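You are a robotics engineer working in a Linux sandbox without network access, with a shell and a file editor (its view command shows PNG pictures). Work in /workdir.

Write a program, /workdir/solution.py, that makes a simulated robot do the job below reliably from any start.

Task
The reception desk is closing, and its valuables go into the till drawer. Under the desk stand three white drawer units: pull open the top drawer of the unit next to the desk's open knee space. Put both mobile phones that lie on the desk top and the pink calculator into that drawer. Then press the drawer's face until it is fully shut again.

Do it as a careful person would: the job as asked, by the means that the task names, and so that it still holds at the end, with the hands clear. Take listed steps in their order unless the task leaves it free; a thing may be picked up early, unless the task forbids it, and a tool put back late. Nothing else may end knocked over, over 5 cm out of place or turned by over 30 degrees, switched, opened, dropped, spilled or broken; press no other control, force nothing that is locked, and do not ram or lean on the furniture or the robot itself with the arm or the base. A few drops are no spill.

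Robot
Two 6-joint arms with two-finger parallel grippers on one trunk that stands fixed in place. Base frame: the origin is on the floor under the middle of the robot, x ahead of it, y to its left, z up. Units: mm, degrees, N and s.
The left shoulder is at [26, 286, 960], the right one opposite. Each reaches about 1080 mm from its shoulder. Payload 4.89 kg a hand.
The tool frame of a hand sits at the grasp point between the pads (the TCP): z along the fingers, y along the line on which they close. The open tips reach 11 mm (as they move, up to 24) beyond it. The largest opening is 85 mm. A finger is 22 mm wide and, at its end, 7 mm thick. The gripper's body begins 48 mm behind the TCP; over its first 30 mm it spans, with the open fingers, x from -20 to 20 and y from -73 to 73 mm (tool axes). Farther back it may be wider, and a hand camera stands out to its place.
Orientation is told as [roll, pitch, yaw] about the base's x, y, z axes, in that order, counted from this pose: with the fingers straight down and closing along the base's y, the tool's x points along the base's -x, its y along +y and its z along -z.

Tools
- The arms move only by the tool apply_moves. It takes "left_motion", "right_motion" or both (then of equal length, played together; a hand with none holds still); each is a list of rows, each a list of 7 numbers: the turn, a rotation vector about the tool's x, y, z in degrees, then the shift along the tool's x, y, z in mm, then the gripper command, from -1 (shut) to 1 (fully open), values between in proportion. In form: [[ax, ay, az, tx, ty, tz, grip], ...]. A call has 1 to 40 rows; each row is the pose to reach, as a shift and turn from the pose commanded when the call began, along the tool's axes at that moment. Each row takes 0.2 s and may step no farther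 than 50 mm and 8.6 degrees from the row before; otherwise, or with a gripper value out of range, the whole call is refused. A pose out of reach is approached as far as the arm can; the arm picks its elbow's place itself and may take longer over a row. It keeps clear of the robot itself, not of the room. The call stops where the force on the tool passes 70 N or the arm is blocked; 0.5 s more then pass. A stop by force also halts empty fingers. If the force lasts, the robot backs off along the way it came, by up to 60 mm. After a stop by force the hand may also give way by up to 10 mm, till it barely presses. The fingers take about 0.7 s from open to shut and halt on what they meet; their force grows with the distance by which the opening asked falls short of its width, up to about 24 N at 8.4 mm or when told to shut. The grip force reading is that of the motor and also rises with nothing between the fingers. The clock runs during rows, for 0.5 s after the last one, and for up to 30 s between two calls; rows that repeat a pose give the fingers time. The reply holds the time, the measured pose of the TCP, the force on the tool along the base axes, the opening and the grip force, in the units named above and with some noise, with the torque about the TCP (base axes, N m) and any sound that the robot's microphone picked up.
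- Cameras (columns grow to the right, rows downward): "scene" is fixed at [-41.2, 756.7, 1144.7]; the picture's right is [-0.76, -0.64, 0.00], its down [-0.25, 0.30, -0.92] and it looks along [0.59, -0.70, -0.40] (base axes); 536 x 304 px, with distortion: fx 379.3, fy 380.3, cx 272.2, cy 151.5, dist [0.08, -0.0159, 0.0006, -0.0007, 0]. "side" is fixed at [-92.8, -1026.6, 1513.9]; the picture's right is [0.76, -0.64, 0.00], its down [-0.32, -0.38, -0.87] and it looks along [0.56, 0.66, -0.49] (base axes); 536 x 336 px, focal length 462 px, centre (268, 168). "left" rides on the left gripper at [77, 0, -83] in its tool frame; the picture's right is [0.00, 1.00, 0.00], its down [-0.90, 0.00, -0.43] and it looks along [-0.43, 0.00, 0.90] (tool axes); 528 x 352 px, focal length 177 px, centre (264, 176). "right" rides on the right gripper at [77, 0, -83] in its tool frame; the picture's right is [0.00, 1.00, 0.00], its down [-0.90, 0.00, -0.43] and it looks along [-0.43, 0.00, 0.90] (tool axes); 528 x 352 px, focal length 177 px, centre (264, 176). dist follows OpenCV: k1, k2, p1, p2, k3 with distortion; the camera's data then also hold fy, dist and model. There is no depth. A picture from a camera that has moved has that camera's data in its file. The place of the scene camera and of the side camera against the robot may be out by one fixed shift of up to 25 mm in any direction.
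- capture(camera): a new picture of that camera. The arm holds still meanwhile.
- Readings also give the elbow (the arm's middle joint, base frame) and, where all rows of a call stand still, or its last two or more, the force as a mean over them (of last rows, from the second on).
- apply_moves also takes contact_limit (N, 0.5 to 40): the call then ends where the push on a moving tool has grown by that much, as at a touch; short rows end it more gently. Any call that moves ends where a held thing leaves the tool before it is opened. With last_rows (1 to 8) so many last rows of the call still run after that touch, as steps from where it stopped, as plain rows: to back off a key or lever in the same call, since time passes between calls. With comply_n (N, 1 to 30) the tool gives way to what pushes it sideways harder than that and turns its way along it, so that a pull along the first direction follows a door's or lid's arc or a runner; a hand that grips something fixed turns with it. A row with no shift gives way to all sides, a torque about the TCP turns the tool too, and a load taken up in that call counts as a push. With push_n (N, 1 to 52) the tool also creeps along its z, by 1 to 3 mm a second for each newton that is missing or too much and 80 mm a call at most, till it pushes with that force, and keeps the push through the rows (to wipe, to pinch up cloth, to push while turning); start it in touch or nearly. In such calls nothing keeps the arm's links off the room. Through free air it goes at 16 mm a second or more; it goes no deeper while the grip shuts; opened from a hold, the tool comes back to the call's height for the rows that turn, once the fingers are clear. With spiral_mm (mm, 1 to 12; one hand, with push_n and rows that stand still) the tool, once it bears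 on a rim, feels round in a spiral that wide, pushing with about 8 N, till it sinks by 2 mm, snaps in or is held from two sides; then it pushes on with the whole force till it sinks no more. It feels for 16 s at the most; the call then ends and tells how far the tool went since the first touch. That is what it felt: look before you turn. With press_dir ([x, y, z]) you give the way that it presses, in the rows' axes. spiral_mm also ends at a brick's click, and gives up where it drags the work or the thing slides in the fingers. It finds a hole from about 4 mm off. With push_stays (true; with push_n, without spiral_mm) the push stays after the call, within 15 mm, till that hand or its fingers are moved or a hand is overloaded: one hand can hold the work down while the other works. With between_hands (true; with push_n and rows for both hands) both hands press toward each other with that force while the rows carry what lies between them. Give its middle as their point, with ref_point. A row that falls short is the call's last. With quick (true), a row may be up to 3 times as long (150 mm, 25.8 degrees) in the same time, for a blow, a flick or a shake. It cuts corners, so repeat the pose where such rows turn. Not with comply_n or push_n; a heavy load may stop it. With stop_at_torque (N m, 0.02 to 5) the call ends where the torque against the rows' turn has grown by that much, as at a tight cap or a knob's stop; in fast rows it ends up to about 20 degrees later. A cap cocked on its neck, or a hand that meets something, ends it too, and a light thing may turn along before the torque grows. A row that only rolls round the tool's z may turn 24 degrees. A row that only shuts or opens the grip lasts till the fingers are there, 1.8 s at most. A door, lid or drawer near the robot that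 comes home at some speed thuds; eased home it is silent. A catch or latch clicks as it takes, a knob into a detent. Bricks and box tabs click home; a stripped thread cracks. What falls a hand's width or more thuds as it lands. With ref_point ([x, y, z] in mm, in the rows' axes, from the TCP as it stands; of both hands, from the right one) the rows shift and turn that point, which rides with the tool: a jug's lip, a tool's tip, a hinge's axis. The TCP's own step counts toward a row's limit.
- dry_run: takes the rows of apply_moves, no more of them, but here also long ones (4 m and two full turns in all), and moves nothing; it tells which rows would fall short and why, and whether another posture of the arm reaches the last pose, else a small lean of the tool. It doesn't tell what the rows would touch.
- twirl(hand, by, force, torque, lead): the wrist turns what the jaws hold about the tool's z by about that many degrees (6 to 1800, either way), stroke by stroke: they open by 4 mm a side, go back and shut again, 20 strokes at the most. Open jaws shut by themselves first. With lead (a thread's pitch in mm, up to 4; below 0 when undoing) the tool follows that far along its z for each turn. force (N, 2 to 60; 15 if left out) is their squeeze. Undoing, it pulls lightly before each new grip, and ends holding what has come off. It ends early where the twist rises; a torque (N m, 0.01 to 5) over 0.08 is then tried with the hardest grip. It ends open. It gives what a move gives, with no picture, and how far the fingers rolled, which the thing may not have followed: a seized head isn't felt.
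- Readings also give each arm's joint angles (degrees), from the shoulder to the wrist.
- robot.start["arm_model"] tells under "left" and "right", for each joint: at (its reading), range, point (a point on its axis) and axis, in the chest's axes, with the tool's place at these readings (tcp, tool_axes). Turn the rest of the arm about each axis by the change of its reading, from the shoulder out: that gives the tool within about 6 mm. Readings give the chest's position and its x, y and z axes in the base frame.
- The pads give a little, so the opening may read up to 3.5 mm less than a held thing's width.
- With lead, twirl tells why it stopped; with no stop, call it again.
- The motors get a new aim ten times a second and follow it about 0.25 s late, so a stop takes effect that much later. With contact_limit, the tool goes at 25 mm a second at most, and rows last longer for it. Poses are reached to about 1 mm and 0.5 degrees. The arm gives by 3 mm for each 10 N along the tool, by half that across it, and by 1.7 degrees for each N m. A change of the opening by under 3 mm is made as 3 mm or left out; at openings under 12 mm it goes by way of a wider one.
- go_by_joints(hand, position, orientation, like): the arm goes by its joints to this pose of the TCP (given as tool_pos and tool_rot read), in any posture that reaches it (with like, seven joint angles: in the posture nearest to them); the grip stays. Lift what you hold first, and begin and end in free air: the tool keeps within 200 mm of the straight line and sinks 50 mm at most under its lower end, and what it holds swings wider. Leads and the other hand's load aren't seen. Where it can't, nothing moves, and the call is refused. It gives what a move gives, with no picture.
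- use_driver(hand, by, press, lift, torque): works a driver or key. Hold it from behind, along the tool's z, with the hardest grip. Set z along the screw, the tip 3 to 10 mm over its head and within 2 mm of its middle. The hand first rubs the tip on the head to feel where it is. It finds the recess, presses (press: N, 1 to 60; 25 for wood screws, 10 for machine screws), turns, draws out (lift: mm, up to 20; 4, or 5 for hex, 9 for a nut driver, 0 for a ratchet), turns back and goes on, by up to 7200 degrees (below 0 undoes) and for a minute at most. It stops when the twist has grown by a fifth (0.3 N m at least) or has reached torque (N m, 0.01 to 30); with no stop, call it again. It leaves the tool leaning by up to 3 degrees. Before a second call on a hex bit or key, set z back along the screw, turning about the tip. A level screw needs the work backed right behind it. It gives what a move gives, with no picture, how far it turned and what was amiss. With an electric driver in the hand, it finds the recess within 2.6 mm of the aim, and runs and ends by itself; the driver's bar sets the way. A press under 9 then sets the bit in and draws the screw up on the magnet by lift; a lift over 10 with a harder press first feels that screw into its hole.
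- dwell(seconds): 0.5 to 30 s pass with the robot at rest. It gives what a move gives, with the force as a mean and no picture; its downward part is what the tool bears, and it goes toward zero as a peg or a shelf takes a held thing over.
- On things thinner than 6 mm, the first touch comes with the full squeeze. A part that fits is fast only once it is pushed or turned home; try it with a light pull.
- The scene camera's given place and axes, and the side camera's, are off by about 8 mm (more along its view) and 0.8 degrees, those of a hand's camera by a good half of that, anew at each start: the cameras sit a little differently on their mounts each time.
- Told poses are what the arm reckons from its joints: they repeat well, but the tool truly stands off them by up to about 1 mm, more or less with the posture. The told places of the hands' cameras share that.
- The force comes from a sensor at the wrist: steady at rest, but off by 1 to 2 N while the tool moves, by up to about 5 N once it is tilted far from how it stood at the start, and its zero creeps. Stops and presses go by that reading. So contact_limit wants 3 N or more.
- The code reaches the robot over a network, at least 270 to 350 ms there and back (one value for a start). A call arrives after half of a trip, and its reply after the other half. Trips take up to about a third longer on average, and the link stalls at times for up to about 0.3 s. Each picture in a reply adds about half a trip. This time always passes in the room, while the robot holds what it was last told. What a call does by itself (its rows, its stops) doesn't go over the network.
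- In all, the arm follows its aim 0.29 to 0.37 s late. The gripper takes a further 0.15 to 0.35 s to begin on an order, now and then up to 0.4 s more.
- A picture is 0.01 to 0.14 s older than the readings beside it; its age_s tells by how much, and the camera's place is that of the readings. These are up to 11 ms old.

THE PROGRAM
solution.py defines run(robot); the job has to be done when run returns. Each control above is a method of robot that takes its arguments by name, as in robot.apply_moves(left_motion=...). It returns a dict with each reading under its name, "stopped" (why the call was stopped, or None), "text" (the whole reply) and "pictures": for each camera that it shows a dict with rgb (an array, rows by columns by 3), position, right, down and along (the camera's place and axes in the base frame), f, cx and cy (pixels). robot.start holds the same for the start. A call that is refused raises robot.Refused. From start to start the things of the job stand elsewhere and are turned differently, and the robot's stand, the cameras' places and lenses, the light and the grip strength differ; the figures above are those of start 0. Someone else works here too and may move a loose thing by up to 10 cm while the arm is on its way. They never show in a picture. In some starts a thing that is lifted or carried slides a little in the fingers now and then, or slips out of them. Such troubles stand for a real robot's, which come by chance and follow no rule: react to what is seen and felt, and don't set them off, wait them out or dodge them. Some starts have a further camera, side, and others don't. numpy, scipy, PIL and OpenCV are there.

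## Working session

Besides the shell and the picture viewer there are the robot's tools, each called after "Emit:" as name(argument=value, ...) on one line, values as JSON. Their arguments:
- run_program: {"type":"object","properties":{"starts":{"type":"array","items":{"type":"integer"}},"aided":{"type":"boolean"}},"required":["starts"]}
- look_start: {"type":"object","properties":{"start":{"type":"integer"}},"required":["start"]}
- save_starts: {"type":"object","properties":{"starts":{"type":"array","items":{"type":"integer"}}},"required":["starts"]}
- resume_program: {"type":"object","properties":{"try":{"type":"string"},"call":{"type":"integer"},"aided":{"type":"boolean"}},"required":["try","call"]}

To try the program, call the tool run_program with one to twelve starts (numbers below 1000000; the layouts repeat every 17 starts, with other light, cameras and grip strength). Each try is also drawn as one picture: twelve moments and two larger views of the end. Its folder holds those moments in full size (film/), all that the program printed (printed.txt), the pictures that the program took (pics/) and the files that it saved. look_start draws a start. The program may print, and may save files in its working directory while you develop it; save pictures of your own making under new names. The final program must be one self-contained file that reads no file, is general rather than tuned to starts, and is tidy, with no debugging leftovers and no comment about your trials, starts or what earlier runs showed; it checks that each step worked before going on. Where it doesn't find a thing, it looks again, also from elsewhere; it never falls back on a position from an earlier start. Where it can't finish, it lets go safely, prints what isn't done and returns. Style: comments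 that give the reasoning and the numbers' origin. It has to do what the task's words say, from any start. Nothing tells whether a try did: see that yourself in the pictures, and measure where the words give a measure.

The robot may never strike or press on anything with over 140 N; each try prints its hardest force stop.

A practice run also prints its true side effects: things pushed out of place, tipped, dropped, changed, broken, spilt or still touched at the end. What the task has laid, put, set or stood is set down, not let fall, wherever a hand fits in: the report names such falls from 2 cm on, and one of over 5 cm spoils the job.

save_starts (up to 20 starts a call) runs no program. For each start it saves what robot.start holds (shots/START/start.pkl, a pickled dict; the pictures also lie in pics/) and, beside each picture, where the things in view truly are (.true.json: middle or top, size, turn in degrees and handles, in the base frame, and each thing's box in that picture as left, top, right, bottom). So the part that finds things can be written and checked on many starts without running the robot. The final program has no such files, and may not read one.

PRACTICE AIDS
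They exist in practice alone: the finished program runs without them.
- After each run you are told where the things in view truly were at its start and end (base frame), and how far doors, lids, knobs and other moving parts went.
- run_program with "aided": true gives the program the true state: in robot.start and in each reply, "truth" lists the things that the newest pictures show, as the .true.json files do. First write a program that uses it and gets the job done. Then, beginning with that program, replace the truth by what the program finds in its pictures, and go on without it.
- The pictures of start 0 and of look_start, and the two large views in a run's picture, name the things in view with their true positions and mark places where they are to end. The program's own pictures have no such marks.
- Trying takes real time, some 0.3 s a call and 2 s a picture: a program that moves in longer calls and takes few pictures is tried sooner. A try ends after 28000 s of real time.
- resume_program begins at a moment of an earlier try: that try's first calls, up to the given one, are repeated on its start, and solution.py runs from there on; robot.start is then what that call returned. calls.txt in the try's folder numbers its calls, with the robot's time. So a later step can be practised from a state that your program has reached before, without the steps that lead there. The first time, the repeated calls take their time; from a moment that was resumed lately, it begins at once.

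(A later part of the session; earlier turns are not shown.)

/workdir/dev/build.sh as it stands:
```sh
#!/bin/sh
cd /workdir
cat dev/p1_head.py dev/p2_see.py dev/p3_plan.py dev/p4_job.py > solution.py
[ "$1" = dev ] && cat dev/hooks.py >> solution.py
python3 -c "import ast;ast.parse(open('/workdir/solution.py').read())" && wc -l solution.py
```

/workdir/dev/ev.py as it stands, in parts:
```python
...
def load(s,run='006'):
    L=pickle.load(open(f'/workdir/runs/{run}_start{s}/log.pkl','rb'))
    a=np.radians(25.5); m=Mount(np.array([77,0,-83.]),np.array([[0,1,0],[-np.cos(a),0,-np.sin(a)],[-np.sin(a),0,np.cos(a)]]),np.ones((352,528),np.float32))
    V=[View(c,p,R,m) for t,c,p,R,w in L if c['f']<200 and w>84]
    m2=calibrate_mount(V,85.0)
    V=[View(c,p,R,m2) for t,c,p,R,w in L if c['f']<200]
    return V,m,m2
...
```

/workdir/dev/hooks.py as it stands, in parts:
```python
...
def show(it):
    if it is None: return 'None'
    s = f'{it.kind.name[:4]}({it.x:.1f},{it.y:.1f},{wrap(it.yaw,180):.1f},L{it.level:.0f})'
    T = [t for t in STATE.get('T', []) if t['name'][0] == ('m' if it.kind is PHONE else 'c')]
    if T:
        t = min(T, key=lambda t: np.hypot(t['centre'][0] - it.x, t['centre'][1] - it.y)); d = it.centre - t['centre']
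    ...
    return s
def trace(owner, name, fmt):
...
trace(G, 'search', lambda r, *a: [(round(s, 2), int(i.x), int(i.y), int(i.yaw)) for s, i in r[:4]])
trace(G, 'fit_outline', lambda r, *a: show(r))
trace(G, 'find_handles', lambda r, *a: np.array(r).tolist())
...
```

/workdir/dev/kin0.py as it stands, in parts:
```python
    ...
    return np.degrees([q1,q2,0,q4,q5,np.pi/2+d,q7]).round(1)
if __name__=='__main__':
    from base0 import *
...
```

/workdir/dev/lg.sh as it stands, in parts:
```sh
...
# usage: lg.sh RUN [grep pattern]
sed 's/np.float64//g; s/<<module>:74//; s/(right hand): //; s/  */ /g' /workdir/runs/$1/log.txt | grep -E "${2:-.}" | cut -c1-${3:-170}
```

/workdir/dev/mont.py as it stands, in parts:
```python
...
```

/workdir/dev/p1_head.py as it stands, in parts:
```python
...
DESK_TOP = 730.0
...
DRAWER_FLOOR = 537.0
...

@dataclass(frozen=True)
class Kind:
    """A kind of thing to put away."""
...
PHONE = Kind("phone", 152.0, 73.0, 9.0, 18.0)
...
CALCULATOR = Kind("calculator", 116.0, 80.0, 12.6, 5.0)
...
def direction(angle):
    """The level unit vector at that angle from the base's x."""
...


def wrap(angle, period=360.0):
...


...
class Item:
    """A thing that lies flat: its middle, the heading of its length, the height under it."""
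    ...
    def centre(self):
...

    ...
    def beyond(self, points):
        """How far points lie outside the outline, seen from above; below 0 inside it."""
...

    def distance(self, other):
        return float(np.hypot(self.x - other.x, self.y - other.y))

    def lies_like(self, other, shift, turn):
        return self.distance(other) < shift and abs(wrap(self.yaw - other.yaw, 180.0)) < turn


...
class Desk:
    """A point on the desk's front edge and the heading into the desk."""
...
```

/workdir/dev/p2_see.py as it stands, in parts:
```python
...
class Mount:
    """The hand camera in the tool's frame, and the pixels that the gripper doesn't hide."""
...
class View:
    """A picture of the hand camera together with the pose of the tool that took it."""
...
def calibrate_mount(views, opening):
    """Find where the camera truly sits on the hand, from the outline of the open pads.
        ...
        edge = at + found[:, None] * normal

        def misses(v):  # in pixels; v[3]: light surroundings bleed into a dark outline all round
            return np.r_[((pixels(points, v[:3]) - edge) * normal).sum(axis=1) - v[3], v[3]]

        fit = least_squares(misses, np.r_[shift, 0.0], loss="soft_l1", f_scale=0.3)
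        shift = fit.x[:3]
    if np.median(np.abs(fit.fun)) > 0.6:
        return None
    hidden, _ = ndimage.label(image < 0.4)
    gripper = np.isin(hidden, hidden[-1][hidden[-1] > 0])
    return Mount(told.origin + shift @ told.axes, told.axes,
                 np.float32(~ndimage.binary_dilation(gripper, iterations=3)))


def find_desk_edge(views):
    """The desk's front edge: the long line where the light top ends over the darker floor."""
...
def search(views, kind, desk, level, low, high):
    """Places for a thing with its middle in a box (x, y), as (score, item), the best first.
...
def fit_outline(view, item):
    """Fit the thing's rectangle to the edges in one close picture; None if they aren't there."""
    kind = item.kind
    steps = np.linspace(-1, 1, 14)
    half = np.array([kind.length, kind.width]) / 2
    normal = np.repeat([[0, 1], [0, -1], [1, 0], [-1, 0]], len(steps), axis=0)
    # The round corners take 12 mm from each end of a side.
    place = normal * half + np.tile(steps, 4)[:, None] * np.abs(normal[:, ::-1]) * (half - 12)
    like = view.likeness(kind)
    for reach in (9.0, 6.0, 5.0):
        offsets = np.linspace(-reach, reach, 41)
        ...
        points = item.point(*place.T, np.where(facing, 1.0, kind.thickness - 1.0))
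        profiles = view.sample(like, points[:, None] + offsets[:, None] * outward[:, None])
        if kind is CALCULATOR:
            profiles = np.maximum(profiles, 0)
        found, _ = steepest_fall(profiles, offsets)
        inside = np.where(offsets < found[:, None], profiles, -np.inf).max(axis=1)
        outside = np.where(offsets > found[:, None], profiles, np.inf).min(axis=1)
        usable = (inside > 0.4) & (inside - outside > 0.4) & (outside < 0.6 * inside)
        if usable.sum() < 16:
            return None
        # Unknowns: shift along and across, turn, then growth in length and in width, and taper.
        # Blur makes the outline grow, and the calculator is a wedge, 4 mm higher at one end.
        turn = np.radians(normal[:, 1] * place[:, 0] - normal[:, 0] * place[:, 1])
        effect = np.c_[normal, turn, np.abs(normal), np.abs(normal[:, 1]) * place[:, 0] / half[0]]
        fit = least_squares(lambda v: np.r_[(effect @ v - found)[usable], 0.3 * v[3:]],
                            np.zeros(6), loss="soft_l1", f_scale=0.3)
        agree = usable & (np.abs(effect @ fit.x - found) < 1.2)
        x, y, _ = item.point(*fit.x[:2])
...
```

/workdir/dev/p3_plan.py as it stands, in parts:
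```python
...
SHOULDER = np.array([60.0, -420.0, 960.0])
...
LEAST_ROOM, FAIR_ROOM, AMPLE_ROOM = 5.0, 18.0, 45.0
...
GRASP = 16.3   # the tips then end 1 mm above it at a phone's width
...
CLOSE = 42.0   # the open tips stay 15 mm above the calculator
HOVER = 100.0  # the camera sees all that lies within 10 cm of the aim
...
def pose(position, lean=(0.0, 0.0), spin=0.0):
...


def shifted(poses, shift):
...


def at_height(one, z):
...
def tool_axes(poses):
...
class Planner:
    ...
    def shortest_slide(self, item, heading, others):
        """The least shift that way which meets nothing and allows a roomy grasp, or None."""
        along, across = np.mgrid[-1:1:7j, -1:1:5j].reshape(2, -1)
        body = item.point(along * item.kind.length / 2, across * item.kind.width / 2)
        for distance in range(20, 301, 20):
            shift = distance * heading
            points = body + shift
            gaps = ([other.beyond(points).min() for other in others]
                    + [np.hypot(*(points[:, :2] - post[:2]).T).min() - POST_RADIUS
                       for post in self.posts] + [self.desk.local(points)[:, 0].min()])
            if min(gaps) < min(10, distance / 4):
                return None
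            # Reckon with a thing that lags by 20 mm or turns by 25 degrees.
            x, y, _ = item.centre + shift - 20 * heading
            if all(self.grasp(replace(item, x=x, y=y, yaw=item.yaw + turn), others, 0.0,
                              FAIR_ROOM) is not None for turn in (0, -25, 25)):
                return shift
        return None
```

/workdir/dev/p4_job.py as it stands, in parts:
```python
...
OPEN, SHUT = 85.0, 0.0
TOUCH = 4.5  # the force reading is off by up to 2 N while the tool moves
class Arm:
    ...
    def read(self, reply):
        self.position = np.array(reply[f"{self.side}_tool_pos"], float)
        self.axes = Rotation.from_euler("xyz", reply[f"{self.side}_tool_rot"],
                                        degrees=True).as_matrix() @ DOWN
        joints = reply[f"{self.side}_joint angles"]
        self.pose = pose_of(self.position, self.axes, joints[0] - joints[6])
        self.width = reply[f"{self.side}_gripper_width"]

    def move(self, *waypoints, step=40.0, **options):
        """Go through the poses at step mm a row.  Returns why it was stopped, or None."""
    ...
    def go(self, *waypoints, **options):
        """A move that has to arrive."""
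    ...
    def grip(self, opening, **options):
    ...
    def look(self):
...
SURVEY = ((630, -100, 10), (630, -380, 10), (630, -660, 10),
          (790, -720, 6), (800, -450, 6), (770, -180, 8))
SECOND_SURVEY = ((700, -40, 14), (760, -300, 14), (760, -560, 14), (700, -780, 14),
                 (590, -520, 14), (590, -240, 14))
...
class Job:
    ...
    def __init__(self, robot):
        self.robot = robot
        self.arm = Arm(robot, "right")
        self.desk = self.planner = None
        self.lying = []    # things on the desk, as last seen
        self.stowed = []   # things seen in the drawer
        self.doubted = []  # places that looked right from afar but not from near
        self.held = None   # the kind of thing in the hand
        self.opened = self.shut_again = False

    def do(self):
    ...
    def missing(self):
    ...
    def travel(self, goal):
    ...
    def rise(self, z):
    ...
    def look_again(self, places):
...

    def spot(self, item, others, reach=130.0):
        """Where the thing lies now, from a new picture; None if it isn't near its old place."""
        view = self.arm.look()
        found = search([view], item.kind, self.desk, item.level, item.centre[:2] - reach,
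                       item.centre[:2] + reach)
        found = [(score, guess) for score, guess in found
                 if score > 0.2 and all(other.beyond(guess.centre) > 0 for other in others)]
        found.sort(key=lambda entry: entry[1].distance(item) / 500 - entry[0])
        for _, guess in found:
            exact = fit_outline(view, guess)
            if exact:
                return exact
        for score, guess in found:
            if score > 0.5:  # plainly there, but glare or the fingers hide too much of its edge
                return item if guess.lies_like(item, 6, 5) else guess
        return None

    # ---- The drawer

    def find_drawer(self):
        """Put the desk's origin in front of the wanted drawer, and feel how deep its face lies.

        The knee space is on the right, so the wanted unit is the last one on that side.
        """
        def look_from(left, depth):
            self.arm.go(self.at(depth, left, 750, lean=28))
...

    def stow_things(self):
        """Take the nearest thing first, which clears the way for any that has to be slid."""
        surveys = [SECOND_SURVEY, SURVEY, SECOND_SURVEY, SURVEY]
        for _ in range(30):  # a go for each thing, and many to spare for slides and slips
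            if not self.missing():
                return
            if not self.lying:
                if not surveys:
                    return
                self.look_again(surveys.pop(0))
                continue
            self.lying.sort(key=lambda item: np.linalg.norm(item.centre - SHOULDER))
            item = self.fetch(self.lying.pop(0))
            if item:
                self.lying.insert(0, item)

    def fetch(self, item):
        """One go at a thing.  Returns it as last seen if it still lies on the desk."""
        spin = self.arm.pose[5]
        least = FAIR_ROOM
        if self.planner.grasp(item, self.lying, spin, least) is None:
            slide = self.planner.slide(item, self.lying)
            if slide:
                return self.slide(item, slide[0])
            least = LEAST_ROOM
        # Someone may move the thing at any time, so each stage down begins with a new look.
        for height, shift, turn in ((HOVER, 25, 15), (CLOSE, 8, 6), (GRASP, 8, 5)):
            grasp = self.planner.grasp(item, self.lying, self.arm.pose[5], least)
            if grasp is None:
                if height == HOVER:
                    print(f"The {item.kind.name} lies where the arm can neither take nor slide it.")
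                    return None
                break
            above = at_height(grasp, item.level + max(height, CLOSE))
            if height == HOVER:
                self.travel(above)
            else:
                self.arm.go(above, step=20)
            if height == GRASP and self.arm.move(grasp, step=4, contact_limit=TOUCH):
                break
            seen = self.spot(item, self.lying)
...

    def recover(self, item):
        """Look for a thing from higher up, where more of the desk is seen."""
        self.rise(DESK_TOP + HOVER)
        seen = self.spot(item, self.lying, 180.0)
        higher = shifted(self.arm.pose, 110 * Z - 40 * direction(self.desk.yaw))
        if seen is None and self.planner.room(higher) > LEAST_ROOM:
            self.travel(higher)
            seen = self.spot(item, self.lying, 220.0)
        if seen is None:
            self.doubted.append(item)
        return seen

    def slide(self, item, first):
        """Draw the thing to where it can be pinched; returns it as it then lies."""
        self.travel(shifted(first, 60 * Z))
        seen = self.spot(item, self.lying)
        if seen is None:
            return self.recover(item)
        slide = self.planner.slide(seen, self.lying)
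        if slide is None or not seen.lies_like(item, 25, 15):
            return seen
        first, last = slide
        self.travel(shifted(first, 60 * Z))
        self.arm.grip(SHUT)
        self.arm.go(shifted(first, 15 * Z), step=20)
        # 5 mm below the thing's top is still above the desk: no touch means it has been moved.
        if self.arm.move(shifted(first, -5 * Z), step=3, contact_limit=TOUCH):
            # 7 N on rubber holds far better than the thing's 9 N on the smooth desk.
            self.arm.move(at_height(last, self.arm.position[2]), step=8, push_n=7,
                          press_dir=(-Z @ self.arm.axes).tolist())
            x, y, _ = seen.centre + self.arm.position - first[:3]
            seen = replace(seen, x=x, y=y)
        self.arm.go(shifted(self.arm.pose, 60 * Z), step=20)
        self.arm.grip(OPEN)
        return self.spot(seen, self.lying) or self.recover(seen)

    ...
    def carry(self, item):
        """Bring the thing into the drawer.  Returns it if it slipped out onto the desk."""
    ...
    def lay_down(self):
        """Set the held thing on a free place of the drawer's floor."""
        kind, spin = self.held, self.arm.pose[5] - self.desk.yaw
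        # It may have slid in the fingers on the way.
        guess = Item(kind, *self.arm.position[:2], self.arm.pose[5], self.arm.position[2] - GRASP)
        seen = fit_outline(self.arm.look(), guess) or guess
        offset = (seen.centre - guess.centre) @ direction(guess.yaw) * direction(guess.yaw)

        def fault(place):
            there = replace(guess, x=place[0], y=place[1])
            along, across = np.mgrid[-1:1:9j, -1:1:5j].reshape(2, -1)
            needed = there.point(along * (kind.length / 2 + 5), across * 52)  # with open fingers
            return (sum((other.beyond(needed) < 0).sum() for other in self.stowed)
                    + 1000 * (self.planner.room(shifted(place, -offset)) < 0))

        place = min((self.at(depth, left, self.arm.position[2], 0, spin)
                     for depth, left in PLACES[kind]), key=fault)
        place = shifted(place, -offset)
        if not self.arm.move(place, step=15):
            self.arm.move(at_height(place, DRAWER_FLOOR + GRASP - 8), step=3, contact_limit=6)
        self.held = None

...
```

View /workdir/dev/a.png

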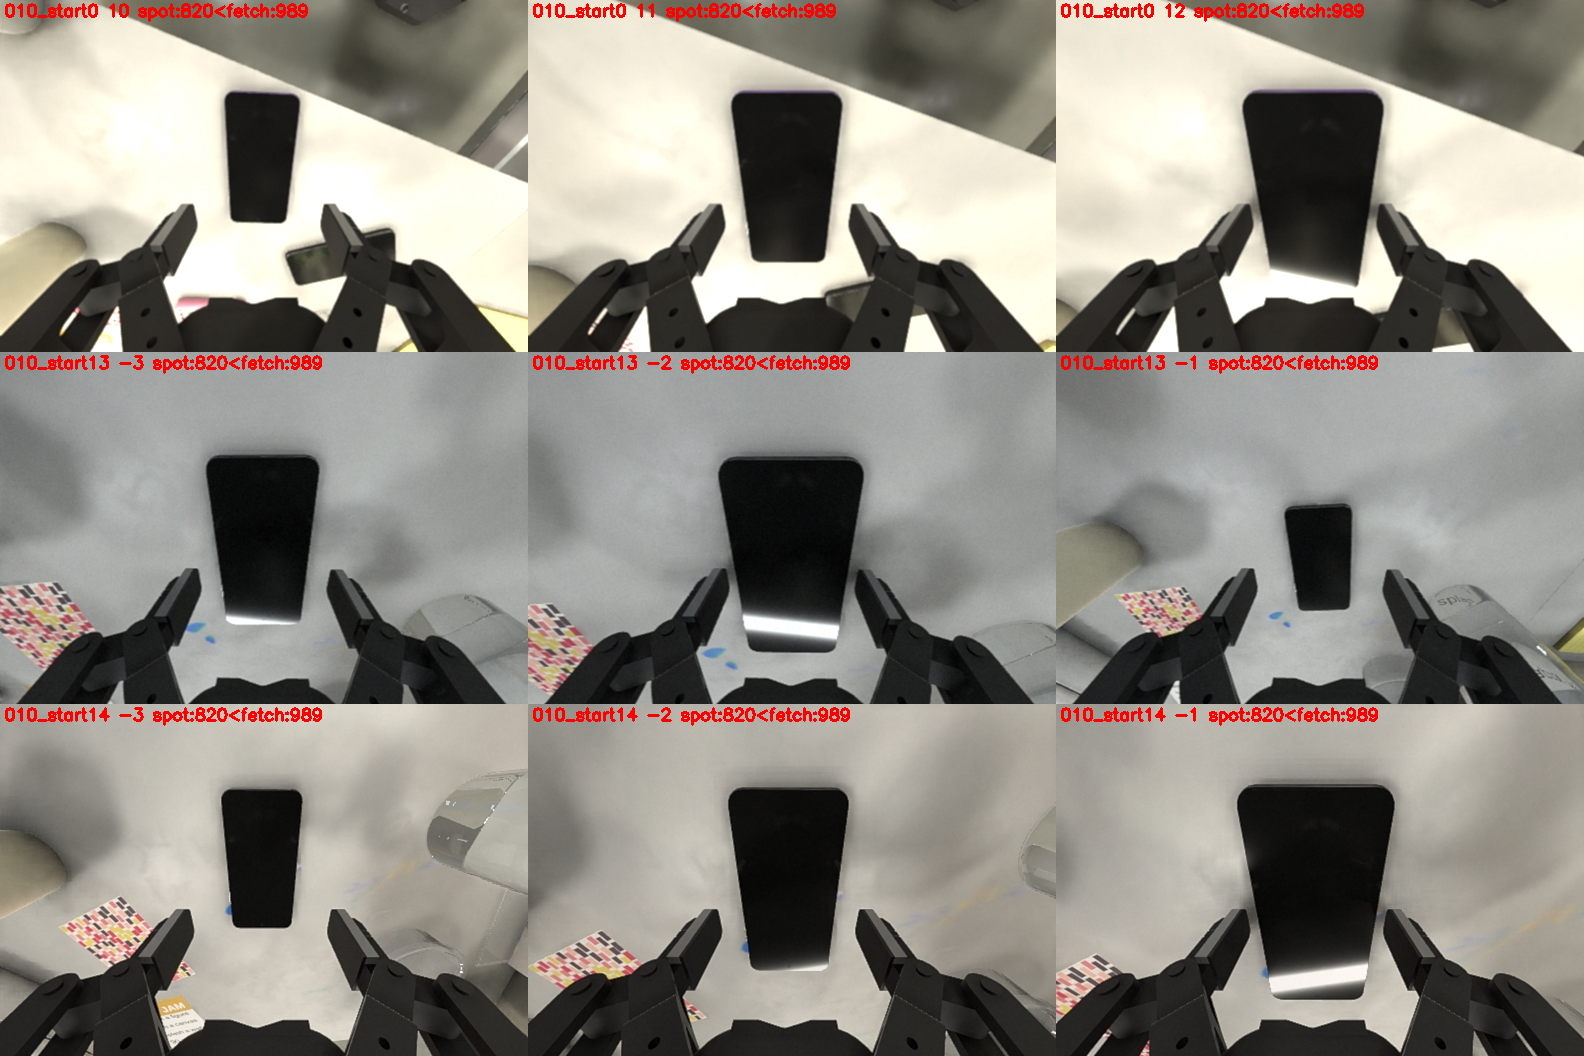

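```bash
cd /workdir && python3 - <<'E'
import re
p='dev/p2_see.py'; s=open(p).read()
s=s.replace('''    """Fit the thing's rectangle to the edges in one close picture; None if they aren't there."""
    kind = item.kind''','''    """Fit the thing's rectangle to the edges in one close picture.

    Returns how many of 56 points on the outline agree, and the thing; 0 if it isn't there.
    """
    kind = item.kind''')
s=s.replace('''        if usable.sum() < 16:
            return None''','''        if usable.sum() < 16:
            return 0, None''')
s=s.replace('''        return None
    return item


def find_handles''','''        return 0, None
    return sides.sum(), item


def locate(view, item, others, desk, reach):
    """Where a thing lies in this picture, within reach of its old place; None if it isn't there."""
    found = [(score, guess) for score, guess in search(
        [view], item.kind, desk, item.level, item.centre[:2] - reach, item.centre[:2] + reach)
        if score > 0.2]
    # A lamp mirrored in a phone's glass can hide a third of its length, so each guess is also
    # tried shifted lengthwise.
    starts = [item] + [guess.moved(along * direction(guess.yaw))
                       for _, guess in found for along in range(-45, 46, 15)]
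    fits = [fit for fit in (fit_outline(view, start) for start in starts) if fit[0]]
    # Without a fit, a thing may still be plain to see, though the fingers hide its edges.
    fits += [(score, item if guess.lies_like(item, 6, 5) else guess)
             for score, guess in found if score > 0.5]
    fits = [(support - min(seen.distance(item) / 5, 6) * (support > 1), seen) for support, seen in fits
            if all(other.beyond(seen.centre) > 0 for other in others)]
    return max(fits, key=lambda fit: fit[0])[1] if fits else None


def find_handles''')
open(p,'w').write(s)
p='dev/p1_head.py'; s=open(p).read()
s=s.replace('''    def distance(self, other):''','''    def moved(self, shift):
        return replace(self, x=self.x + shift[0], y=self.y + shift[1])

    def distance(self, other):''')
open(p,'w').write(s)
E
cat dev/ev.py; cat > dev/t10.py <<'E'
# locate() on all logged close pictures with truth
import sys,pickle,time,glob
for f in ('p1_head','p2_see','p3_plan'): exec(open(f'/workdir/dev/{f}.py').read())
def loadrun(n):
    L=pickle.load(open(f'/workdir/runs/{n}/log.pkl','rb'))
    m0=Mount(*L[0][6],np.ones((352,528),np.float32))
    vs=[View(e[1],e[2],e[3],m0) for e in L[:6]]
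    m=calibrate_mount(vs,85.0)
    for v in vs: v.mount=m
    desk=find_desk_edge(vs)
    import re
    t=open(f'/workdir/runs/{n}/log.txt').read().replace('np.float64','')
    d=re.findall(r'move_origin.*Desk\(x=\(?([-\d.]+)\)?, y=\(?([-\d.]+)\)?, yaw=\(?([-\d.e]+)',t)
    if d: desk=Desk(*map(float,d[-1]))
    return L,m,desk
def titem(t):
    k=PHONE if t['name'][0]=='m' else CALCULATOR
    return Item(k,t['centre'][0],t['centre'][1],wrap(t['yaw']+90,180),DESK_TOP if t['centre'][2]>700 else DRAWER_FLOOR)
if __name__=='__main__':
  rng=np.random.default_rng(0)
  for n in sys.argv[1:]:
    L,m,desk=loadrun(n); last=[]; errs=[]
    for i,e in enumerate(L):
        if not e[0].startswith('spot') or not e[5]: continue
        T=[titem(t) for t in e[5] if abs(t['centre'][2]-735)<9 or abs(t['centre'][2]-543)<9]
        lev=DESK_TOP if e[2][0]>desk.x else DRAWER_FLOOR
        T=[t for t in T if t.level==lev]
        if not T: continue
        key=np.r_[e[2],T[0].x]
        if any(np.abs(key-k).max()<6 for k in last): continue
        last.append(key)
        t=min(T,key=lambda t:np.hypot(t.x-e[2][0],t.y-e[2][1])); O=[o for o in T if o is not t]
        v=View(e[1],e[2],e[3],m)
        for mode in (0,1):
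            pr=replace(t.moved(rng.normal(0,1.5,2) if mode==0 else direction(rng.uniform(0,360))*rng.uniform(20,90)),yaw=t.yaw+rng.normal(0,1 if mode==0 else 15))
            t0=time.time(); r=locate(v,pr,O,desk,130.0); dt=time.time()-t0
            if r is None: print(n,i,mode,t.kind.name,'z',e[2][2].round(),'NONE'); continue
            d=r.centre-t.centre; er=(d@direction(t.yaw),d@direction(t.yaw+90),wrap(r.yaw-t.yaw,180)); errs.append((*er,dt))
            if abs(er[0])>3 or abs(er[1])>1.5 or abs(er[2])>1.5: print(n,i,mode,t.kind.name,'z',e[2][2].round(),np.round(er,1))
    print(n,len(errs),'median abs',np.median(np.abs(errs),0).round(2))
E
python3 dev/t10.py 007_start2 010_start0 010_start3 010_start13 010_start14
```

```text
import pickle,sys,time,glob,numpy as np
sys.path.insert(0,'/workdir/dev')
np.set_printoptions(precision=2,suppress=True,linewidth=200)
from summ import things
from mont import mont
import os
src=''.join(open('/workdir/dev/'+f).read() for f in ['p1_head.py','p2_see.py','p3_plan.py'] if os.path.exists('/workdir/dev/'+f))
exec(compile(src,'S','exec'),globals())
def told_mount(c,p,R):
    return Mount(R.T@(c['position']-p),np.array([c['right'],c['down'],c['along']])@R,np.ones(c['rgb'].shape[:2],np.float32))
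def load(s,run='006'):
    L=pickle.load(open(f'/workdir/runs/{run}_start{s}/log.pkl','rb'))
    a=np.radians(25.5); m=Mount(np.array([77,0,-83.]),np.array([[0,1,0],[-np.cos(a),0,-np.sin(a)],[-np.sin(a),0,np.cos(a)]]),np.ones((352,528),np.float32))
    V=[View(c,p,R,m) for t,c,p,R,w in L if c['f']<200 and w>84]
    m2=calibrate_mount(V,85.0)
    V=[View(c,p,R,m2) for t,c,p,R,w in L if c['f']<200]
    return V,m,m2
DEBUG=[]
007_start2 24 median abs [0.44 0.27 0.2  0.29]
010_start0 10 median abs [0.32 0.12 0.27 0.29]
010_start3 13 0 phone z 821.0 [-1.1 -1.6  0.7]
010_start3 13 1 phone z 821.0 [-1.1 -1.6  0.7]
010_start3 44 median abs [1.12 0.25 0.46 0.3 ]
010_start13 11 0 phone z 772.0 [ 2.2  3.  -1. ]
010_start13 11 1 phone z 772.0 [ 2.3  3.  -1. ]
010_start13 12 0 phone z 830.0 [-0.2  1.7 -0.6]
010_start13 12 1 phone z 830.0 [-0.2  1.7 -0.6]
010_start13 21 0 calculator z 657.0 [-0.8 -2.1 -1. ]
010_start13 21 1 calculator z 657.0 [-0.8 -2.1 -1. ]
010_start13 23 0 phone z 821.0 [ 0.7  1.8 -0.8]
010_start13 23 1 phone z 821.0 [ 0.7  1.8 -0.8]
010_start13 32 median abs [0.64 1.12 0.8  0.31]
010_start14 28 median abs [0.25 0.25 0.21 0.31]
```

```bash
cd /workdir && python3 - <<'E'
p='dev/p2_see.py'; s=open(p).read()
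a=s.index('def locate('); b=s.index('def find_handles')
s=s[:a]+'''def locate(view, item, others, desk, reach):
    """Where a thing lies in this picture, within reach of its old place; None if it isn't there.

    A lamp mirrored in a phone's glass can hide a third of its length.  So each guess is also
    tried shifted lengthwise, and among fits of like quality the one at the old place wins.
    """
    def free(seen):
        return all(other.beyond(seen.centre) > 0 for other in others)

    found = search([view], item.kind, desk, item.level, item.centre[:2] - reach,
                   item.centre[:2] + reach)
    starts = [item] + [guess.moved(along * direction(guess.yaw)) for score, guess in found
                       if score > 0.2 for along in range(-45, 46, 15)]
    fits = [(support - min(seen.distance(item) / 5, 6), seen)
            for support, seen in (fit_outline(view, start) for start in starts)
            if seen and free(seen)]
    if fits:
        return max(fits, key=lambda fit: fit[0])[1]
    for score, guess in found:
        if score > 0.5 and free(guess):  # plainly there, but too much of its edge is hidden
            return item if guess.lies_like(item, 50, 6, 5) else guess
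    return None


'''+s[b:]
open(p,'w').write(s)
p='dev/p1_head.py'; s=open(p).read()
a=s.index('    def lies_like('); b=s.index('@dataclass(frozen=True)\nclass Desk')
s=s[:a]+'''    def lies_like(self, other, along, across, turn):
        """Whether it is shifted and turned against the other by less than that."""
        offset = self.centre - other.centre
        return (abs(offset @ direction(other.yaw)) < along
                and abs(offset @ direction(other.yaw + 90)) < across
                and abs(wrap(self.yaw - other.yaw, 180.0)) < turn)


'''+s[b:]
open(p,'w').write(s)
p='dev/p3_plan.py'; s=open(p).read()
s=s.replace('''            x, y, _ = item.centre + shift - 20 * heading
            if all(self.grasp(replace(item, x=x, y=y, yaw=item.yaw + turn), others, 0.0,
                              FAIR_ROOM) is not None for turn in (0, -25, 25)):''','''            there = item.moved(shift - 20 * heading)
            if all(self.grasp(replace(there, yaw=item.yaw + turn), others, 0.0, FAIR_ROOM)
                   is not None for turn in (0, -25, 25)):''')
open(p,'w').write(s)
p='dev/p4_job.py'; s=open(p).read()
a=s.index('    def spot('); b=s.index('    # ---- The drawer')
s=s[:a]+'''    def spot(self, item, others, reach=130.0):
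        """The thing as a new picture shows it, or None.  It may have been moved by 100 mm."""
        return locate(self.arm.look(), item, others, self.desk, reach)

'''+s[b:]
a=s.index('    def stow_things('); b=s.index('    def recover(')
s=s[:a]+'''    def stow_things(self):
        """Take the nearest thing first, which clears the way for any that has to be slid."""
        for places in (None, SECOND_SURVEY, SURVEY, SECOND_SURVEY):
            if places:
                self.look_again(places)
            while self.lying:
                self.lying.sort(key=lambda item: np.linalg.norm(item.centre - SHOULDER))
                item = self.lying.pop(0)
                for _ in range(10):  # one go is the rule; slides, shoves and slips take more
                    item = self.fetch(item)
                    if item is None:
                        break
            if not self.missing():
                return

    def fetch(self, item):
        """One go at a thing.  Returns it as last seen if it is worth another go."""
        least = FAIR_ROOM
        if self.planner.grasp(item, self.lying, self.arm.pose[5], least) is None:
            slide = self.planner.slide(item, self.lying)
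            if slide:
                return self.slide(item, slide[0])
            least = LEAST_ROOM
        # Someone may move the thing at any time, so each stage down ends with a new look.
        for height, *tolerance in ((HOVER, 25, 25, 15), (CLOSE, 20, 8, 6), (GRASP, 20, 8, 5)):
            grasp = self.planner.grasp(item, self.lying, self.arm.pose[5], least)
            if grasp is None:
                if height == HOVER:
                    return None
                break
            grasp = shifted(grasp, self.aim * tool_axes(grasp)[:, 1])
            above = at_height(grasp, item.level + max(height, CLOSE))
            if height == HOVER:
                self.travel(above)
            else:
                self.arm.go(above, step=20)
            if height == GRASP and not self.lower_round(grasp):
                break
            seen = self.spot(item, self.lying)
            if seen is None:
                return self.recover(item)
            item, unmoved = seen, seen.lies_like(item, *tolerance)
            if not unmoved:
                break
            least = LEAST_ROOM
        else:
            self.arm.grip(SHUT)
            if abs(self.arm.width - item.kind.width) < 4:
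                self.held = item.kind
                return self.carry(item)
            self.arm.grip(OPEN)
        self.rise(DESK_TOP + HOVER)
        return item

    def lower_round(self, grasp):
        """Lower the open fingers to both sides of the thing; False if one lands on top of it."""
        before = self.arm.torque
        if not self.arm.move(grasp, step=4, contact_limit=TOUCH):
            return True
        # The torque tells which finger it was.  Next time the hand aims more to that side.
        side = -np.sign((self.arm.torque - before) @ self.arm.axes[:, 0])
        self.aim = np.clip(self.aim + 1.5 * side, -3, 3)
        return False

'''+s[b:]
s=s.replace('''        self.width = reply[f"{self.side}_gripper_width"]
''','''        self.width = reply[f"{self.side}_gripper_width"]
        self.torque = np.array(reply[f"{self.side}_ft_torque"], float)
''')
s=s.replace('''        self.held = None   # the kind of thing in the hand
''','''        self.held = None   # the kind of thing in the hand
        self.aim = 0.0     # what touch has shown the camera to be off by, along the tool's y
''')
s=s.replace("if slide is None or not seen.lies_like(item, 25, 15):","if slide is None or not seen.lies_like(item, 25, 25, 15):")
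s=s.replace('''            x, y, _ = seen.centre + self.arm.position - first[:3]
            seen = replace(seen, x=x, y=y)
''','''            seen = seen.moved(self.arm.position - first[:3])
''')
s=s.replace("seen = fit_outline(self.arm.look(), guess) or guess","seen = fit_outline(self.arm.look(), guess)[1] or guess")
open(p,'w').write(s)
p='dev/hooks.py'; s=open(p).read()
s=s.replace("trace(G, 'fit_outline', lambda r, *a: show(r))","trace(G, 'locate', lambda r, *a: show(r))")
open(p,'w').write(s)
E
python3 dev/t10.py 010_start0 010_start14; dev/build.sh dev
```

```text
010_start0 10 median abs [0.32 0.12 0.27 0.31]
010_start14 28 median abs [0.25 0.25 0.21 0.28]
1228 solution.py
```

Emit:
run_program(starts=[17,18,21,22,23,24,25,26], aided=true)

```text
start 17: the program ran to its end; ended at 266 s after 115 calls; force stops 0; side effects: none; picture: runs/011_start17/film.png
truly, at the start (base frame, mm): top supplies pedestal drawer middle [813.0, 230.0, 556.0], slid to 0.0 (shut 0.0, open 325.0); mobile phone middle [833.0, -226.0, 734.0], turned 38.0 degrees; mobile phone middle [737.0, -383.0, 734.0], turned -72.0 degrees; calculator middle [1032.0, -368.0, 738.0], turned -162.0 degrees; desk bell middle [760.0, 250.0, 761.0], turned -90.0 degrees; cash box key middle [813.0, 485.0, 760.0], turned to -0.0 degrees (shut 0.0, open 90.0); cash box lid middle [897.0, 480.0, 806.0], turned to -0.0 degrees (shut 0.0, open 105.0); lid middle [991.0, -166.0, 993.0], turned 90.0 degrees; shaker cup lid middle [660.0, -625.0, 867.0], turned 90.0 degrees; cash box middle [900.0, 480.0, 756.0], turned -90.0 degrees; water bottle middle [991.0, -166.0, 864.0], turned 90.0 degrees; notepad middle [960.0, 180.0, 734.0], turned 0.0 degrees; shaker cup middle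 [660.0, -625.0, 798.0], turned 90.0 degrees
truly, at the end (base frame, mm): top supplies pedestal drawer middle [813.0, 230.0, 556.0], slid to -0.0 (shut 0.0, open 325.0); mobile phone middle [889.0, 211.0, 542.0], turned 0.0 degrees; mobile phone middle [792.0, 298.0, 542.0], turned -1.0 degrees; calculator middle [791.0, 148.0, 545.0], turned -179.0 degrees; desk bell middle [760.0, 250.0, 761.0], turned -90.0 degrees; notepad middle [960.0, 180.0, 734.0], turned 0.0 degrees
truly, parts that move: top supplies pedestal drawer slides from 0 (shut) to 325 (open) mm: 0 at the start, 0 to 325 on the way, -0 at the end; cash box key turns from 0 (shut) to 90 (open) degrees: -0 at the start, -0 to -0 on the way, -0 at the end; cash box lid turns from 0 (shut) to 105 (open) degrees: -0 at the start, -0 to -0 on the way, -0 at the end; middle supplies pedestal drawer slides from 0 (shut) to 325 (open) mm: 0 at the start, 0 to 0 on the way, 0 at the end
Both phones and the calculator are in the drawer, and it is shut.

start 18: the program ran to its end; ended at 268 s after 124 calls; force stops 0; side effects: none; picture: runs/011_start18/film.png
truly, at the start (base frame, mm): top supplies pedestal drawer middle [813.0, 280.0, 556.0], slid to 0.0 (shut 0.0, open 325.0); mobile phone middle [841.0, -84.0, 734.0], turned -71.0 degrees; mobile phone middle [732.0, -327.0, 734.0], turned 143.0 degrees; calculator middle [1030.0, -335.0, 738.0], turned -57.0 degrees; desk bell middle [760.0, 300.0, 761.0], turned -90.0 degrees; lid middle [991.0, -116.0, 993.0], turned 90.0 degrees; shaker cup lid middle [660.0, -575.0, 867.0], turned 90.0 degrees; water bottle middle [991.0, -116.0, 864.0], turned 90.0 degrees; shaker cup middle [660.0, -575.0, 798.0], turned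 90.0 degrees; cash box key middle [813.0, 535.0, 760.0], turned to -0.0 degrees (shut 0.0, open 90.0)
truly, at the end (base frame, mm): top supplies pedestal drawer middle [813.0, 280.0, 556.0], slid to -0.0 (shut 0.0, open 325.0); mobile phone middle [892.0, 261.0, 542.0], turned 0.0 degrees; mobile phone middle [795.0, 349.0, 542.0], turned 180.0 degrees; calculator middle [793.0, 197.0, 545.0], turned 0.0 degrees; desk bell middle [760.0, 300.0, 761.0], turned -90.0 degrees; notepad middle [960.0, 230.0, 734.0], turned 0.0 degrees; pen middle [710.0, 680.0, 735.0], turned -90.0 degrees
truly, parts that move: top supplies pedestal drawer slides from 0 (shut) to 325 (open) mm: 0 at the start, 0 to 325 on the way, -0 at the end; cash box key turns from 0 (shut) to 90 (open) degrees: -0 at the start, -0 to -0 on the way, -0 at the end; middle supplies pedestal drawer slides from 0 (shut) to 325 (open) mm: 0 at the start, 0 to 0 on the way, 0 at the end; cash box lid turns from 0 (shut) to 105 (open) degrees: -0 at the start, -0 to -0 on the way, -0 at the end
Both phones and the calculator are in the drawer, and it is shut.

start 21: the program ran to its end; ended at 324 s after 143 calls; force stops 0; side effects: none; picture: runs/011_start21/film.png
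truly, at the start (base frame, mm): top supplies pedestal drawer middle [813.0, 280.0, 556.0], slid to 0.0 (shut 0.0, open 325.0); mobile phone middle [1034.0, -337.0, 734.0], turned -105.0 degrees; mobile phone middle [719.0, -218.0, 734.0], turned -33.0 degrees; calculator middle [782.0, -501.0, 738.0], turned 138.0 degrees; desk bell middle [760.0, 300.0, 761.0], turned -90.0 degrees; shaker cup lid middle [660.0, -575.0, 867.0], turned 90.0 degrees; shaker cup middle [660.0, -575.0, 798.0], turned 90.0 degrees; cash box key middle [812.0, 535.0, 760.0], turned to -0.0 degrees (shut 0.0, open 90.0); cash box lid middle [897.0, 530.0, 806.0], turned to -0.0 degrees (shut 0.0, open 105.0); notepad middle [960.0, 230.0, 734.0], turned 0.0 degrees; drink flask lid middle [938.0, -557.0, 878.0], turned 90.0 degrees; cash box middle [900.0, 530.0, 756.0], turned -90.0 degrees; lid middle [991.0, -115.0, 993.0], turned 90.0 degrees; water bottle middle [991.0, -115.0, 864.0], turned 90.0 degrees; drink flask middle [938.0, -557.0, 793.0], turned 90.0 degrees
truly, at the end (base frame, mm): top supplies pedestal drawer middle [813.0, 280.0, 556.0], slid to -0.0 (shut 0.0, open 325.0); mobile phone middle [884.0, 260.0, 542.0], turned -180.0 degrees; mobile phone middle [788.0, 349.0, 542.0], turned 0.0 degrees; calculator middle [789.0, 187.0, 545.0], turned -180.0 degrees; desk bell middle [760.0, 300.0, 761.0], turned -90.0 degrees; notepad middle [960.0, 230.0, 734.0], turned 0.0 degrees; pen middle [710.0, 680.0, 735.0], turned -90.0 degrees
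truly, parts that move: top supplies pedestal drawer slides from 0 (shut) to 325 (open) mm: 0 at the start, 0 to 325 on the way, -0 at the end; cash box key turns from 0 (shut) to 90 (open) degrees: -0 at the start, -0 to -0 on the way, -0 at the end; cash box lid turns from 0 (shut) to 105 (open) degrees: -0 at the start, -0 to -0 on the way, -0 at the end; middle supplies pedestal drawer slides from 0 (shut) to 325 (open) mm: 0 at the start, 0 to 0 on the way, 0 at the end
Both phones and the calculator are in the drawer, and it is shut.

start 22: the program ran to its end; ended at 303 s after 138 calls; force stops 0; side effects: none; picture: runs/011_start22/film.png
truly, at the start (base frame, mm): top supplies pedestal drawer middle [813.0, 130.0, 556.0], slid to 0.0 (shut 0.0, open 325.0); mobile phone middle [858.0, -267.0, 734.0], turned -171.0 degrees; mobile phone middle [714.0, -450.0, 734.0], turned -139.0 degrees; calculator middle [892.0, -594.0, 738.0], turned 104.0 degrees; desk bell middle [760.0, 150.0, 761.0], turned -90.0 degrees; shaker cup lid middle [660.0, -725.0, 867.0], turned 90.0 degrees; shaker cup middle [660.0, -725.0, 798.0], turned 90.0 degrees; notepad middle [960.0, 80.0, 734.0], turned 0.0 degrees; cash box key middle [813.0, 385.0, 760.0], turned to -0.0 degrees (shut 0.0, open 90.0); cash box lid middle [897.0, 380.0, 806.0], turned to -0.0 degrees (shut 0.0, open 105.0)
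truly, at the end (base frame, mm): top supplies pedestal drawer middle [813.0, 130.0, 556.0], slid to -0.0 (shut 0.0, open 325.0); mobile phone middle [885.0, 107.0, 542.0], turned 180.0 degrees; mobile phone middle [789.0, 196.0, 542.0], turned -180.0 degrees; calculator middle [789.0, 46.0, 545.0], turned 180.0 degrees; desk bell middle [760.0, 150.0, 761.0], turned -90.0 degrees; notepad middle [960.0, 80.0, 734.0], turned 0.0 degrees
truly, parts that move: top supplies pedestal drawer slides from 0 (shut) to 325 (open) mm: 0 at the start, 0 to 325 on the way, -0 at the end; cash box key turns from 0 (shut) to 90 (open) degrees: -0 at the start, -0 to -0 on the way, -0 at the end; cash box lid turns from 0 (shut) to 105 (open) degrees: -0 at the start, -0 to -0 on the way, -0 at the end; middle supplies pedestal drawer slides from 0 (shut) to 325 (open) mm: 0 at the start, 0 to 0 on the way, 0 at the end
Both phones and the calculator are in the drawer, and it is shut.

start 23: the program ran to its end; ended at 240 s after 103 calls; force stops 0; side effects: phone a was dropped, not set down; mobile phone was let fall 20 cm into its place; picture: runs/011_start23/film.png
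truly, at the start (base frame, mm): top supplies pedestal drawer middle [813.0, 180.0, 556.0], slid to 0.0 (shut 0.0, open 325.0); mobile phone middle [1106.0, -459.0, 734.0], turned -125.0 degrees; mobile phone middle [710.0, -270.0, 734.0], turned -138.0 degrees; calculator middle [715.0, -546.0, 738.0], turned -155.0 degrees; desk bell middle [760.0, 200.0, 761.0], turned -90.0 degrees; shaker cup lid middle [660.0, -675.0, 867.0], turned 90.0 degrees; shaker cup middle [660.0, -675.0, 798.0], turned 90.0 degrees
truly, at the end (base frame, mm): top supplies pedestal drawer middle [488.0, 180.0, 556.0], slid to 325.0 (shut 0.0, open 325.0); mobile phone middle [597.0, 136.0, 542.0], turned 180.0 degrees; top supplies pedestal drawer inside top [543.0, 180.0, 537.0], turned -90.0 degrees; mobile phone middle [457.0, 248.0, 542.0], turned -179.0 degrees; calculator middle [456.0, 97.0, 545.0], turned 180.0 degrees; desk bell middle [760.0, 200.0, 761.0], turned -90.0 degrees; cash box key middle [812.0, 435.0, 760.0], turned to -0.0 degrees (shut 0.0, open 90.0); notepad middle [960.0, 130.0, 734.0], turned 0.0 degrees; middle supplies pedestal drawer middle [811.0, 180.0, 387.0], slid to 0.0 (shut 0.0, open 325.0); cash box middle [900.0, 430.0, 756.0], turned -90.0 degrees; cash box lid middle [897.0, 430.0, 806.0], turned to -0.0 degrees (shut 0.0, open 105.0); pen middle [710.0, 580.0, 735.0], turned -90.0 degrees
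truly, parts that move: top supplies pedestal drawer slides from 0 (shut) to 325 (open) mm: 0 at the start, 0 to 325 on the way, 325 at the end; cash box key turns from 0 (shut) to 90 (open) degrees: -0 at the start, -0 to -0 on the way, -0 at the end; cash box lid turns from 0 (shut) to 105 (open) degrees: -0 at the start, -0 to -0 on the way, -0 at the end; middle supplies pedestal drawer slides from 0 (shut) to 325 (open) mm: 0 at the start, 0 to 0 on the way, 0 at the end
Stopped: the right arm did not arrive (it fell short)
Not done: a phone is not in the drawer; the drawer is not fully shut.

start 24: the program ran to its end; ended at 259 s after 116 calls; force stops 0; side effects: none; picture: runs/011_start24/film.png
truly, at the start (base frame, mm): top supplies pedestal drawer middle [813.0, 230.0, 556.0], slid to 0.0 (shut 0.0, open 325.0); mobile phone middle [1004.0, -310.0, 734.0], turned 122.0 degrees; mobile phone middle [762.0, -402.0, 734.0], turned 16.0 degrees; calculator middle [928.0, -466.0, 738.0], turned 79.0 degrees; shaker cup lid middle [660.0, -625.0, 867.0], turned 90.0 degrees; desk bell middle [760.0, 250.0, 761.0], turned -90.0 degrees; shaker cup middle [660.0, -625.0, 798.0], turned 90.0 degrees; drink flask lid middle [938.0, -608.0, 878.0], turned 90.0 degrees; notepad middle [960.0, 180.0, 734.0], turned 0.0 degrees; cash box key middle [813.0, 485.0, 760.0], turned to -0.0 degrees (shut 0.0, open 90.0); drink flask middle [938.0, -608.0, 793.0], turned 90.0 degrees; cash box lid middle [897.0, 480.0, 806.0], turned to -0.0 degrees (shut 0.0, open 105.0)
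truly, at the end (base frame, mm): top supplies pedestal drawer middle [813.0, 230.0, 556.0], slid to -0.0 (shut 0.0, open 325.0); mobile phone middle [887.0, 205.0, 542.0], turned 180.0 degrees; mobile phone middle [790.0, 284.0, 542.0], turned 0.0 degrees; calculator middle [789.0, 126.0, 545.0], turned 0.0 degrees; desk bell middle [760.0, 250.0, 761.0], turned -90.0 degrees; notepad middle [960.0, 180.0, 734.0], turned 0.0 degrees
truly, parts that move: top supplies pedestal drawer slides from 0 (shut) to 325 (open) mm: 0 at the start, 0 to 325 on the way, -0 at the end; cash box key turns from 0 (shut) to 90 (open) degrees: -0 at the start, -0 to -0 on the way, -0 at the end; cash box lid turns from 0 (shut) to 105 (open) degrees: -0 at the start, -0 to -0 on the way, -0 at the end; middle supplies pedestal drawer slides from 0 (shut) to 325 (open) mm: 0 at the start, 0 to 0 on the way, 0 at the end
Both phones and the calculator are in the drawer, and it is shut.

start 25: the program ran to its end; ended at 248 s after 108 calls; force stops 0; side effects: none; picture: runs/011_start25/film.png
truly, at the start (base frame, mm): top supplies pedestal drawer middle [813.0, 180.0, 556.0], slid to 0.0 (shut 0.0, open 325.0); mobile phone middle [807.0, -199.0, 734.0], turned -48.0 degrees; mobile phone middle [757.0, -446.0, 734.0], turned 18.0 degrees; calculator middle [907.0, -534.0, 738.0], turned 78.0 degrees; desk bell middle [760.0, 200.0, 761.0], turned -90.0 degrees; shaker cup lid middle [660.0, -675.0, 867.0], turned 90.0 degrees; shaker cup middle [660.0, -675.0, 798.0], turned 90.0 degrees; cash box key middle [812.0, 435.0, 760.0], turned to -0.0 degrees (shut 0.0, open 90.0); notepad middle [960.0, 130.0, 734.0], turned 0.0 degrees; cash box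 lid middle [897.0, 430.0, 806.0], turned to -0.0 degrees (shut 0.0, open 105.0)
truly, at the end (base frame, mm): top supplies pedestal drawer middle [813.0, 180.0, 556.0], slid to 0.0 (shut 0.0, open 325.0); mobile phone middle [871.0, 113.0, 546.0], turned 7.0 degrees; mobile phone middle [792.0, 248.0, 542.0], turned -2.0 degrees; calculator middle [898.0, 253.0, 545.0], turned 3.0 degrees; desk bell middle [760.0, 200.0, 761.0], turned -90.0 degrees; notepad middle [960.0, 130.0, 734.0], turned 0.0 degrees
truly, parts that move: top supplies pedestal drawer slides from 0 (shut) to 325 (open) mm: 0 at the start, 0 to 325 on the way, 0 at the end; cash box key turns from 0 (shut) to 90 (open) degrees: -0 at the start, -0 to -0 on the way, -0 at the end; cash box lid turns from 0 (shut) to 105 (open) degrees: -0 at the start, -0 to -0 on the way, -0 at the end; middle supplies pedestal drawer slides from 0 (shut) to 325 (open) mm: 0 at the start, 0 to 0 on the way, 0 at the end
Both phones and the calculator are in the drawer, and it is shut.

start 26: the program ran to its end; ended at 267 s after 116 calls; force stops 0; side effects: none; picture: runs/011_start26/film.png
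truly, at the start (base frame, mm): top supplies pedestal drawer middle [813.0, 230.0, 556.0], slid to 0.0 (shut 0.0, open 325.0); mobile phone middle [781.0, -179.0, 734.0], turned -65.0 degrees; mobile phone middle [733.0, -483.0, 734.0], turned 38.0 degrees; calculator middle [985.0, -290.0, 738.0], turned -53.0 degrees; desk bell middle [760.0, 250.0, 761.0], turned -90.0 degrees; shaker cup lid middle [660.0, -625.0, 867.0], turned 90.0 degrees; shaker cup middle [660.0, -625.0, 798.0], turned 90.0 degrees
truly, at the end (base frame, mm): top supplies pedestal drawer middle [813.0, 230.0, 556.0], slid to -0.0 (shut 0.0, open 325.0); mobile phone middle [885.0, 211.0, 542.0], turned 0.0 degrees; mobile phone middle [788.0, 287.0, 542.0], turned 0.0 degrees; calculator middle [787.0, 145.0, 545.0], turned 0.0 degrees; desk bell middle [760.0, 250.0, 761.0], turned -90.0 degrees; notepad middle [960.0, 180.0, 734.0], turned 0.0 degrees
truly, parts that move: top supplies pedestal drawer slides from 0 (shut) to 325 (open) mm: 0 at the start, 0 to 325 on the way, -0 at the end; cash box key turns from 0 (shut) to 90 (open) degrees: -0 at the start, -0 to -0 on the way, -0 at the end; cash box lid turns from 0 (shut) to 105 (open) degrees: -0 at the start, -0 to -0 on the way, -0 at the end; middle supplies pedestal drawer slides from 0 (shut) to 325 (open) mm: 0 at the start, 0 to 0 on the way, 0 at the end
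Both phones and the calculator are in the drawer, and it is shut.
```

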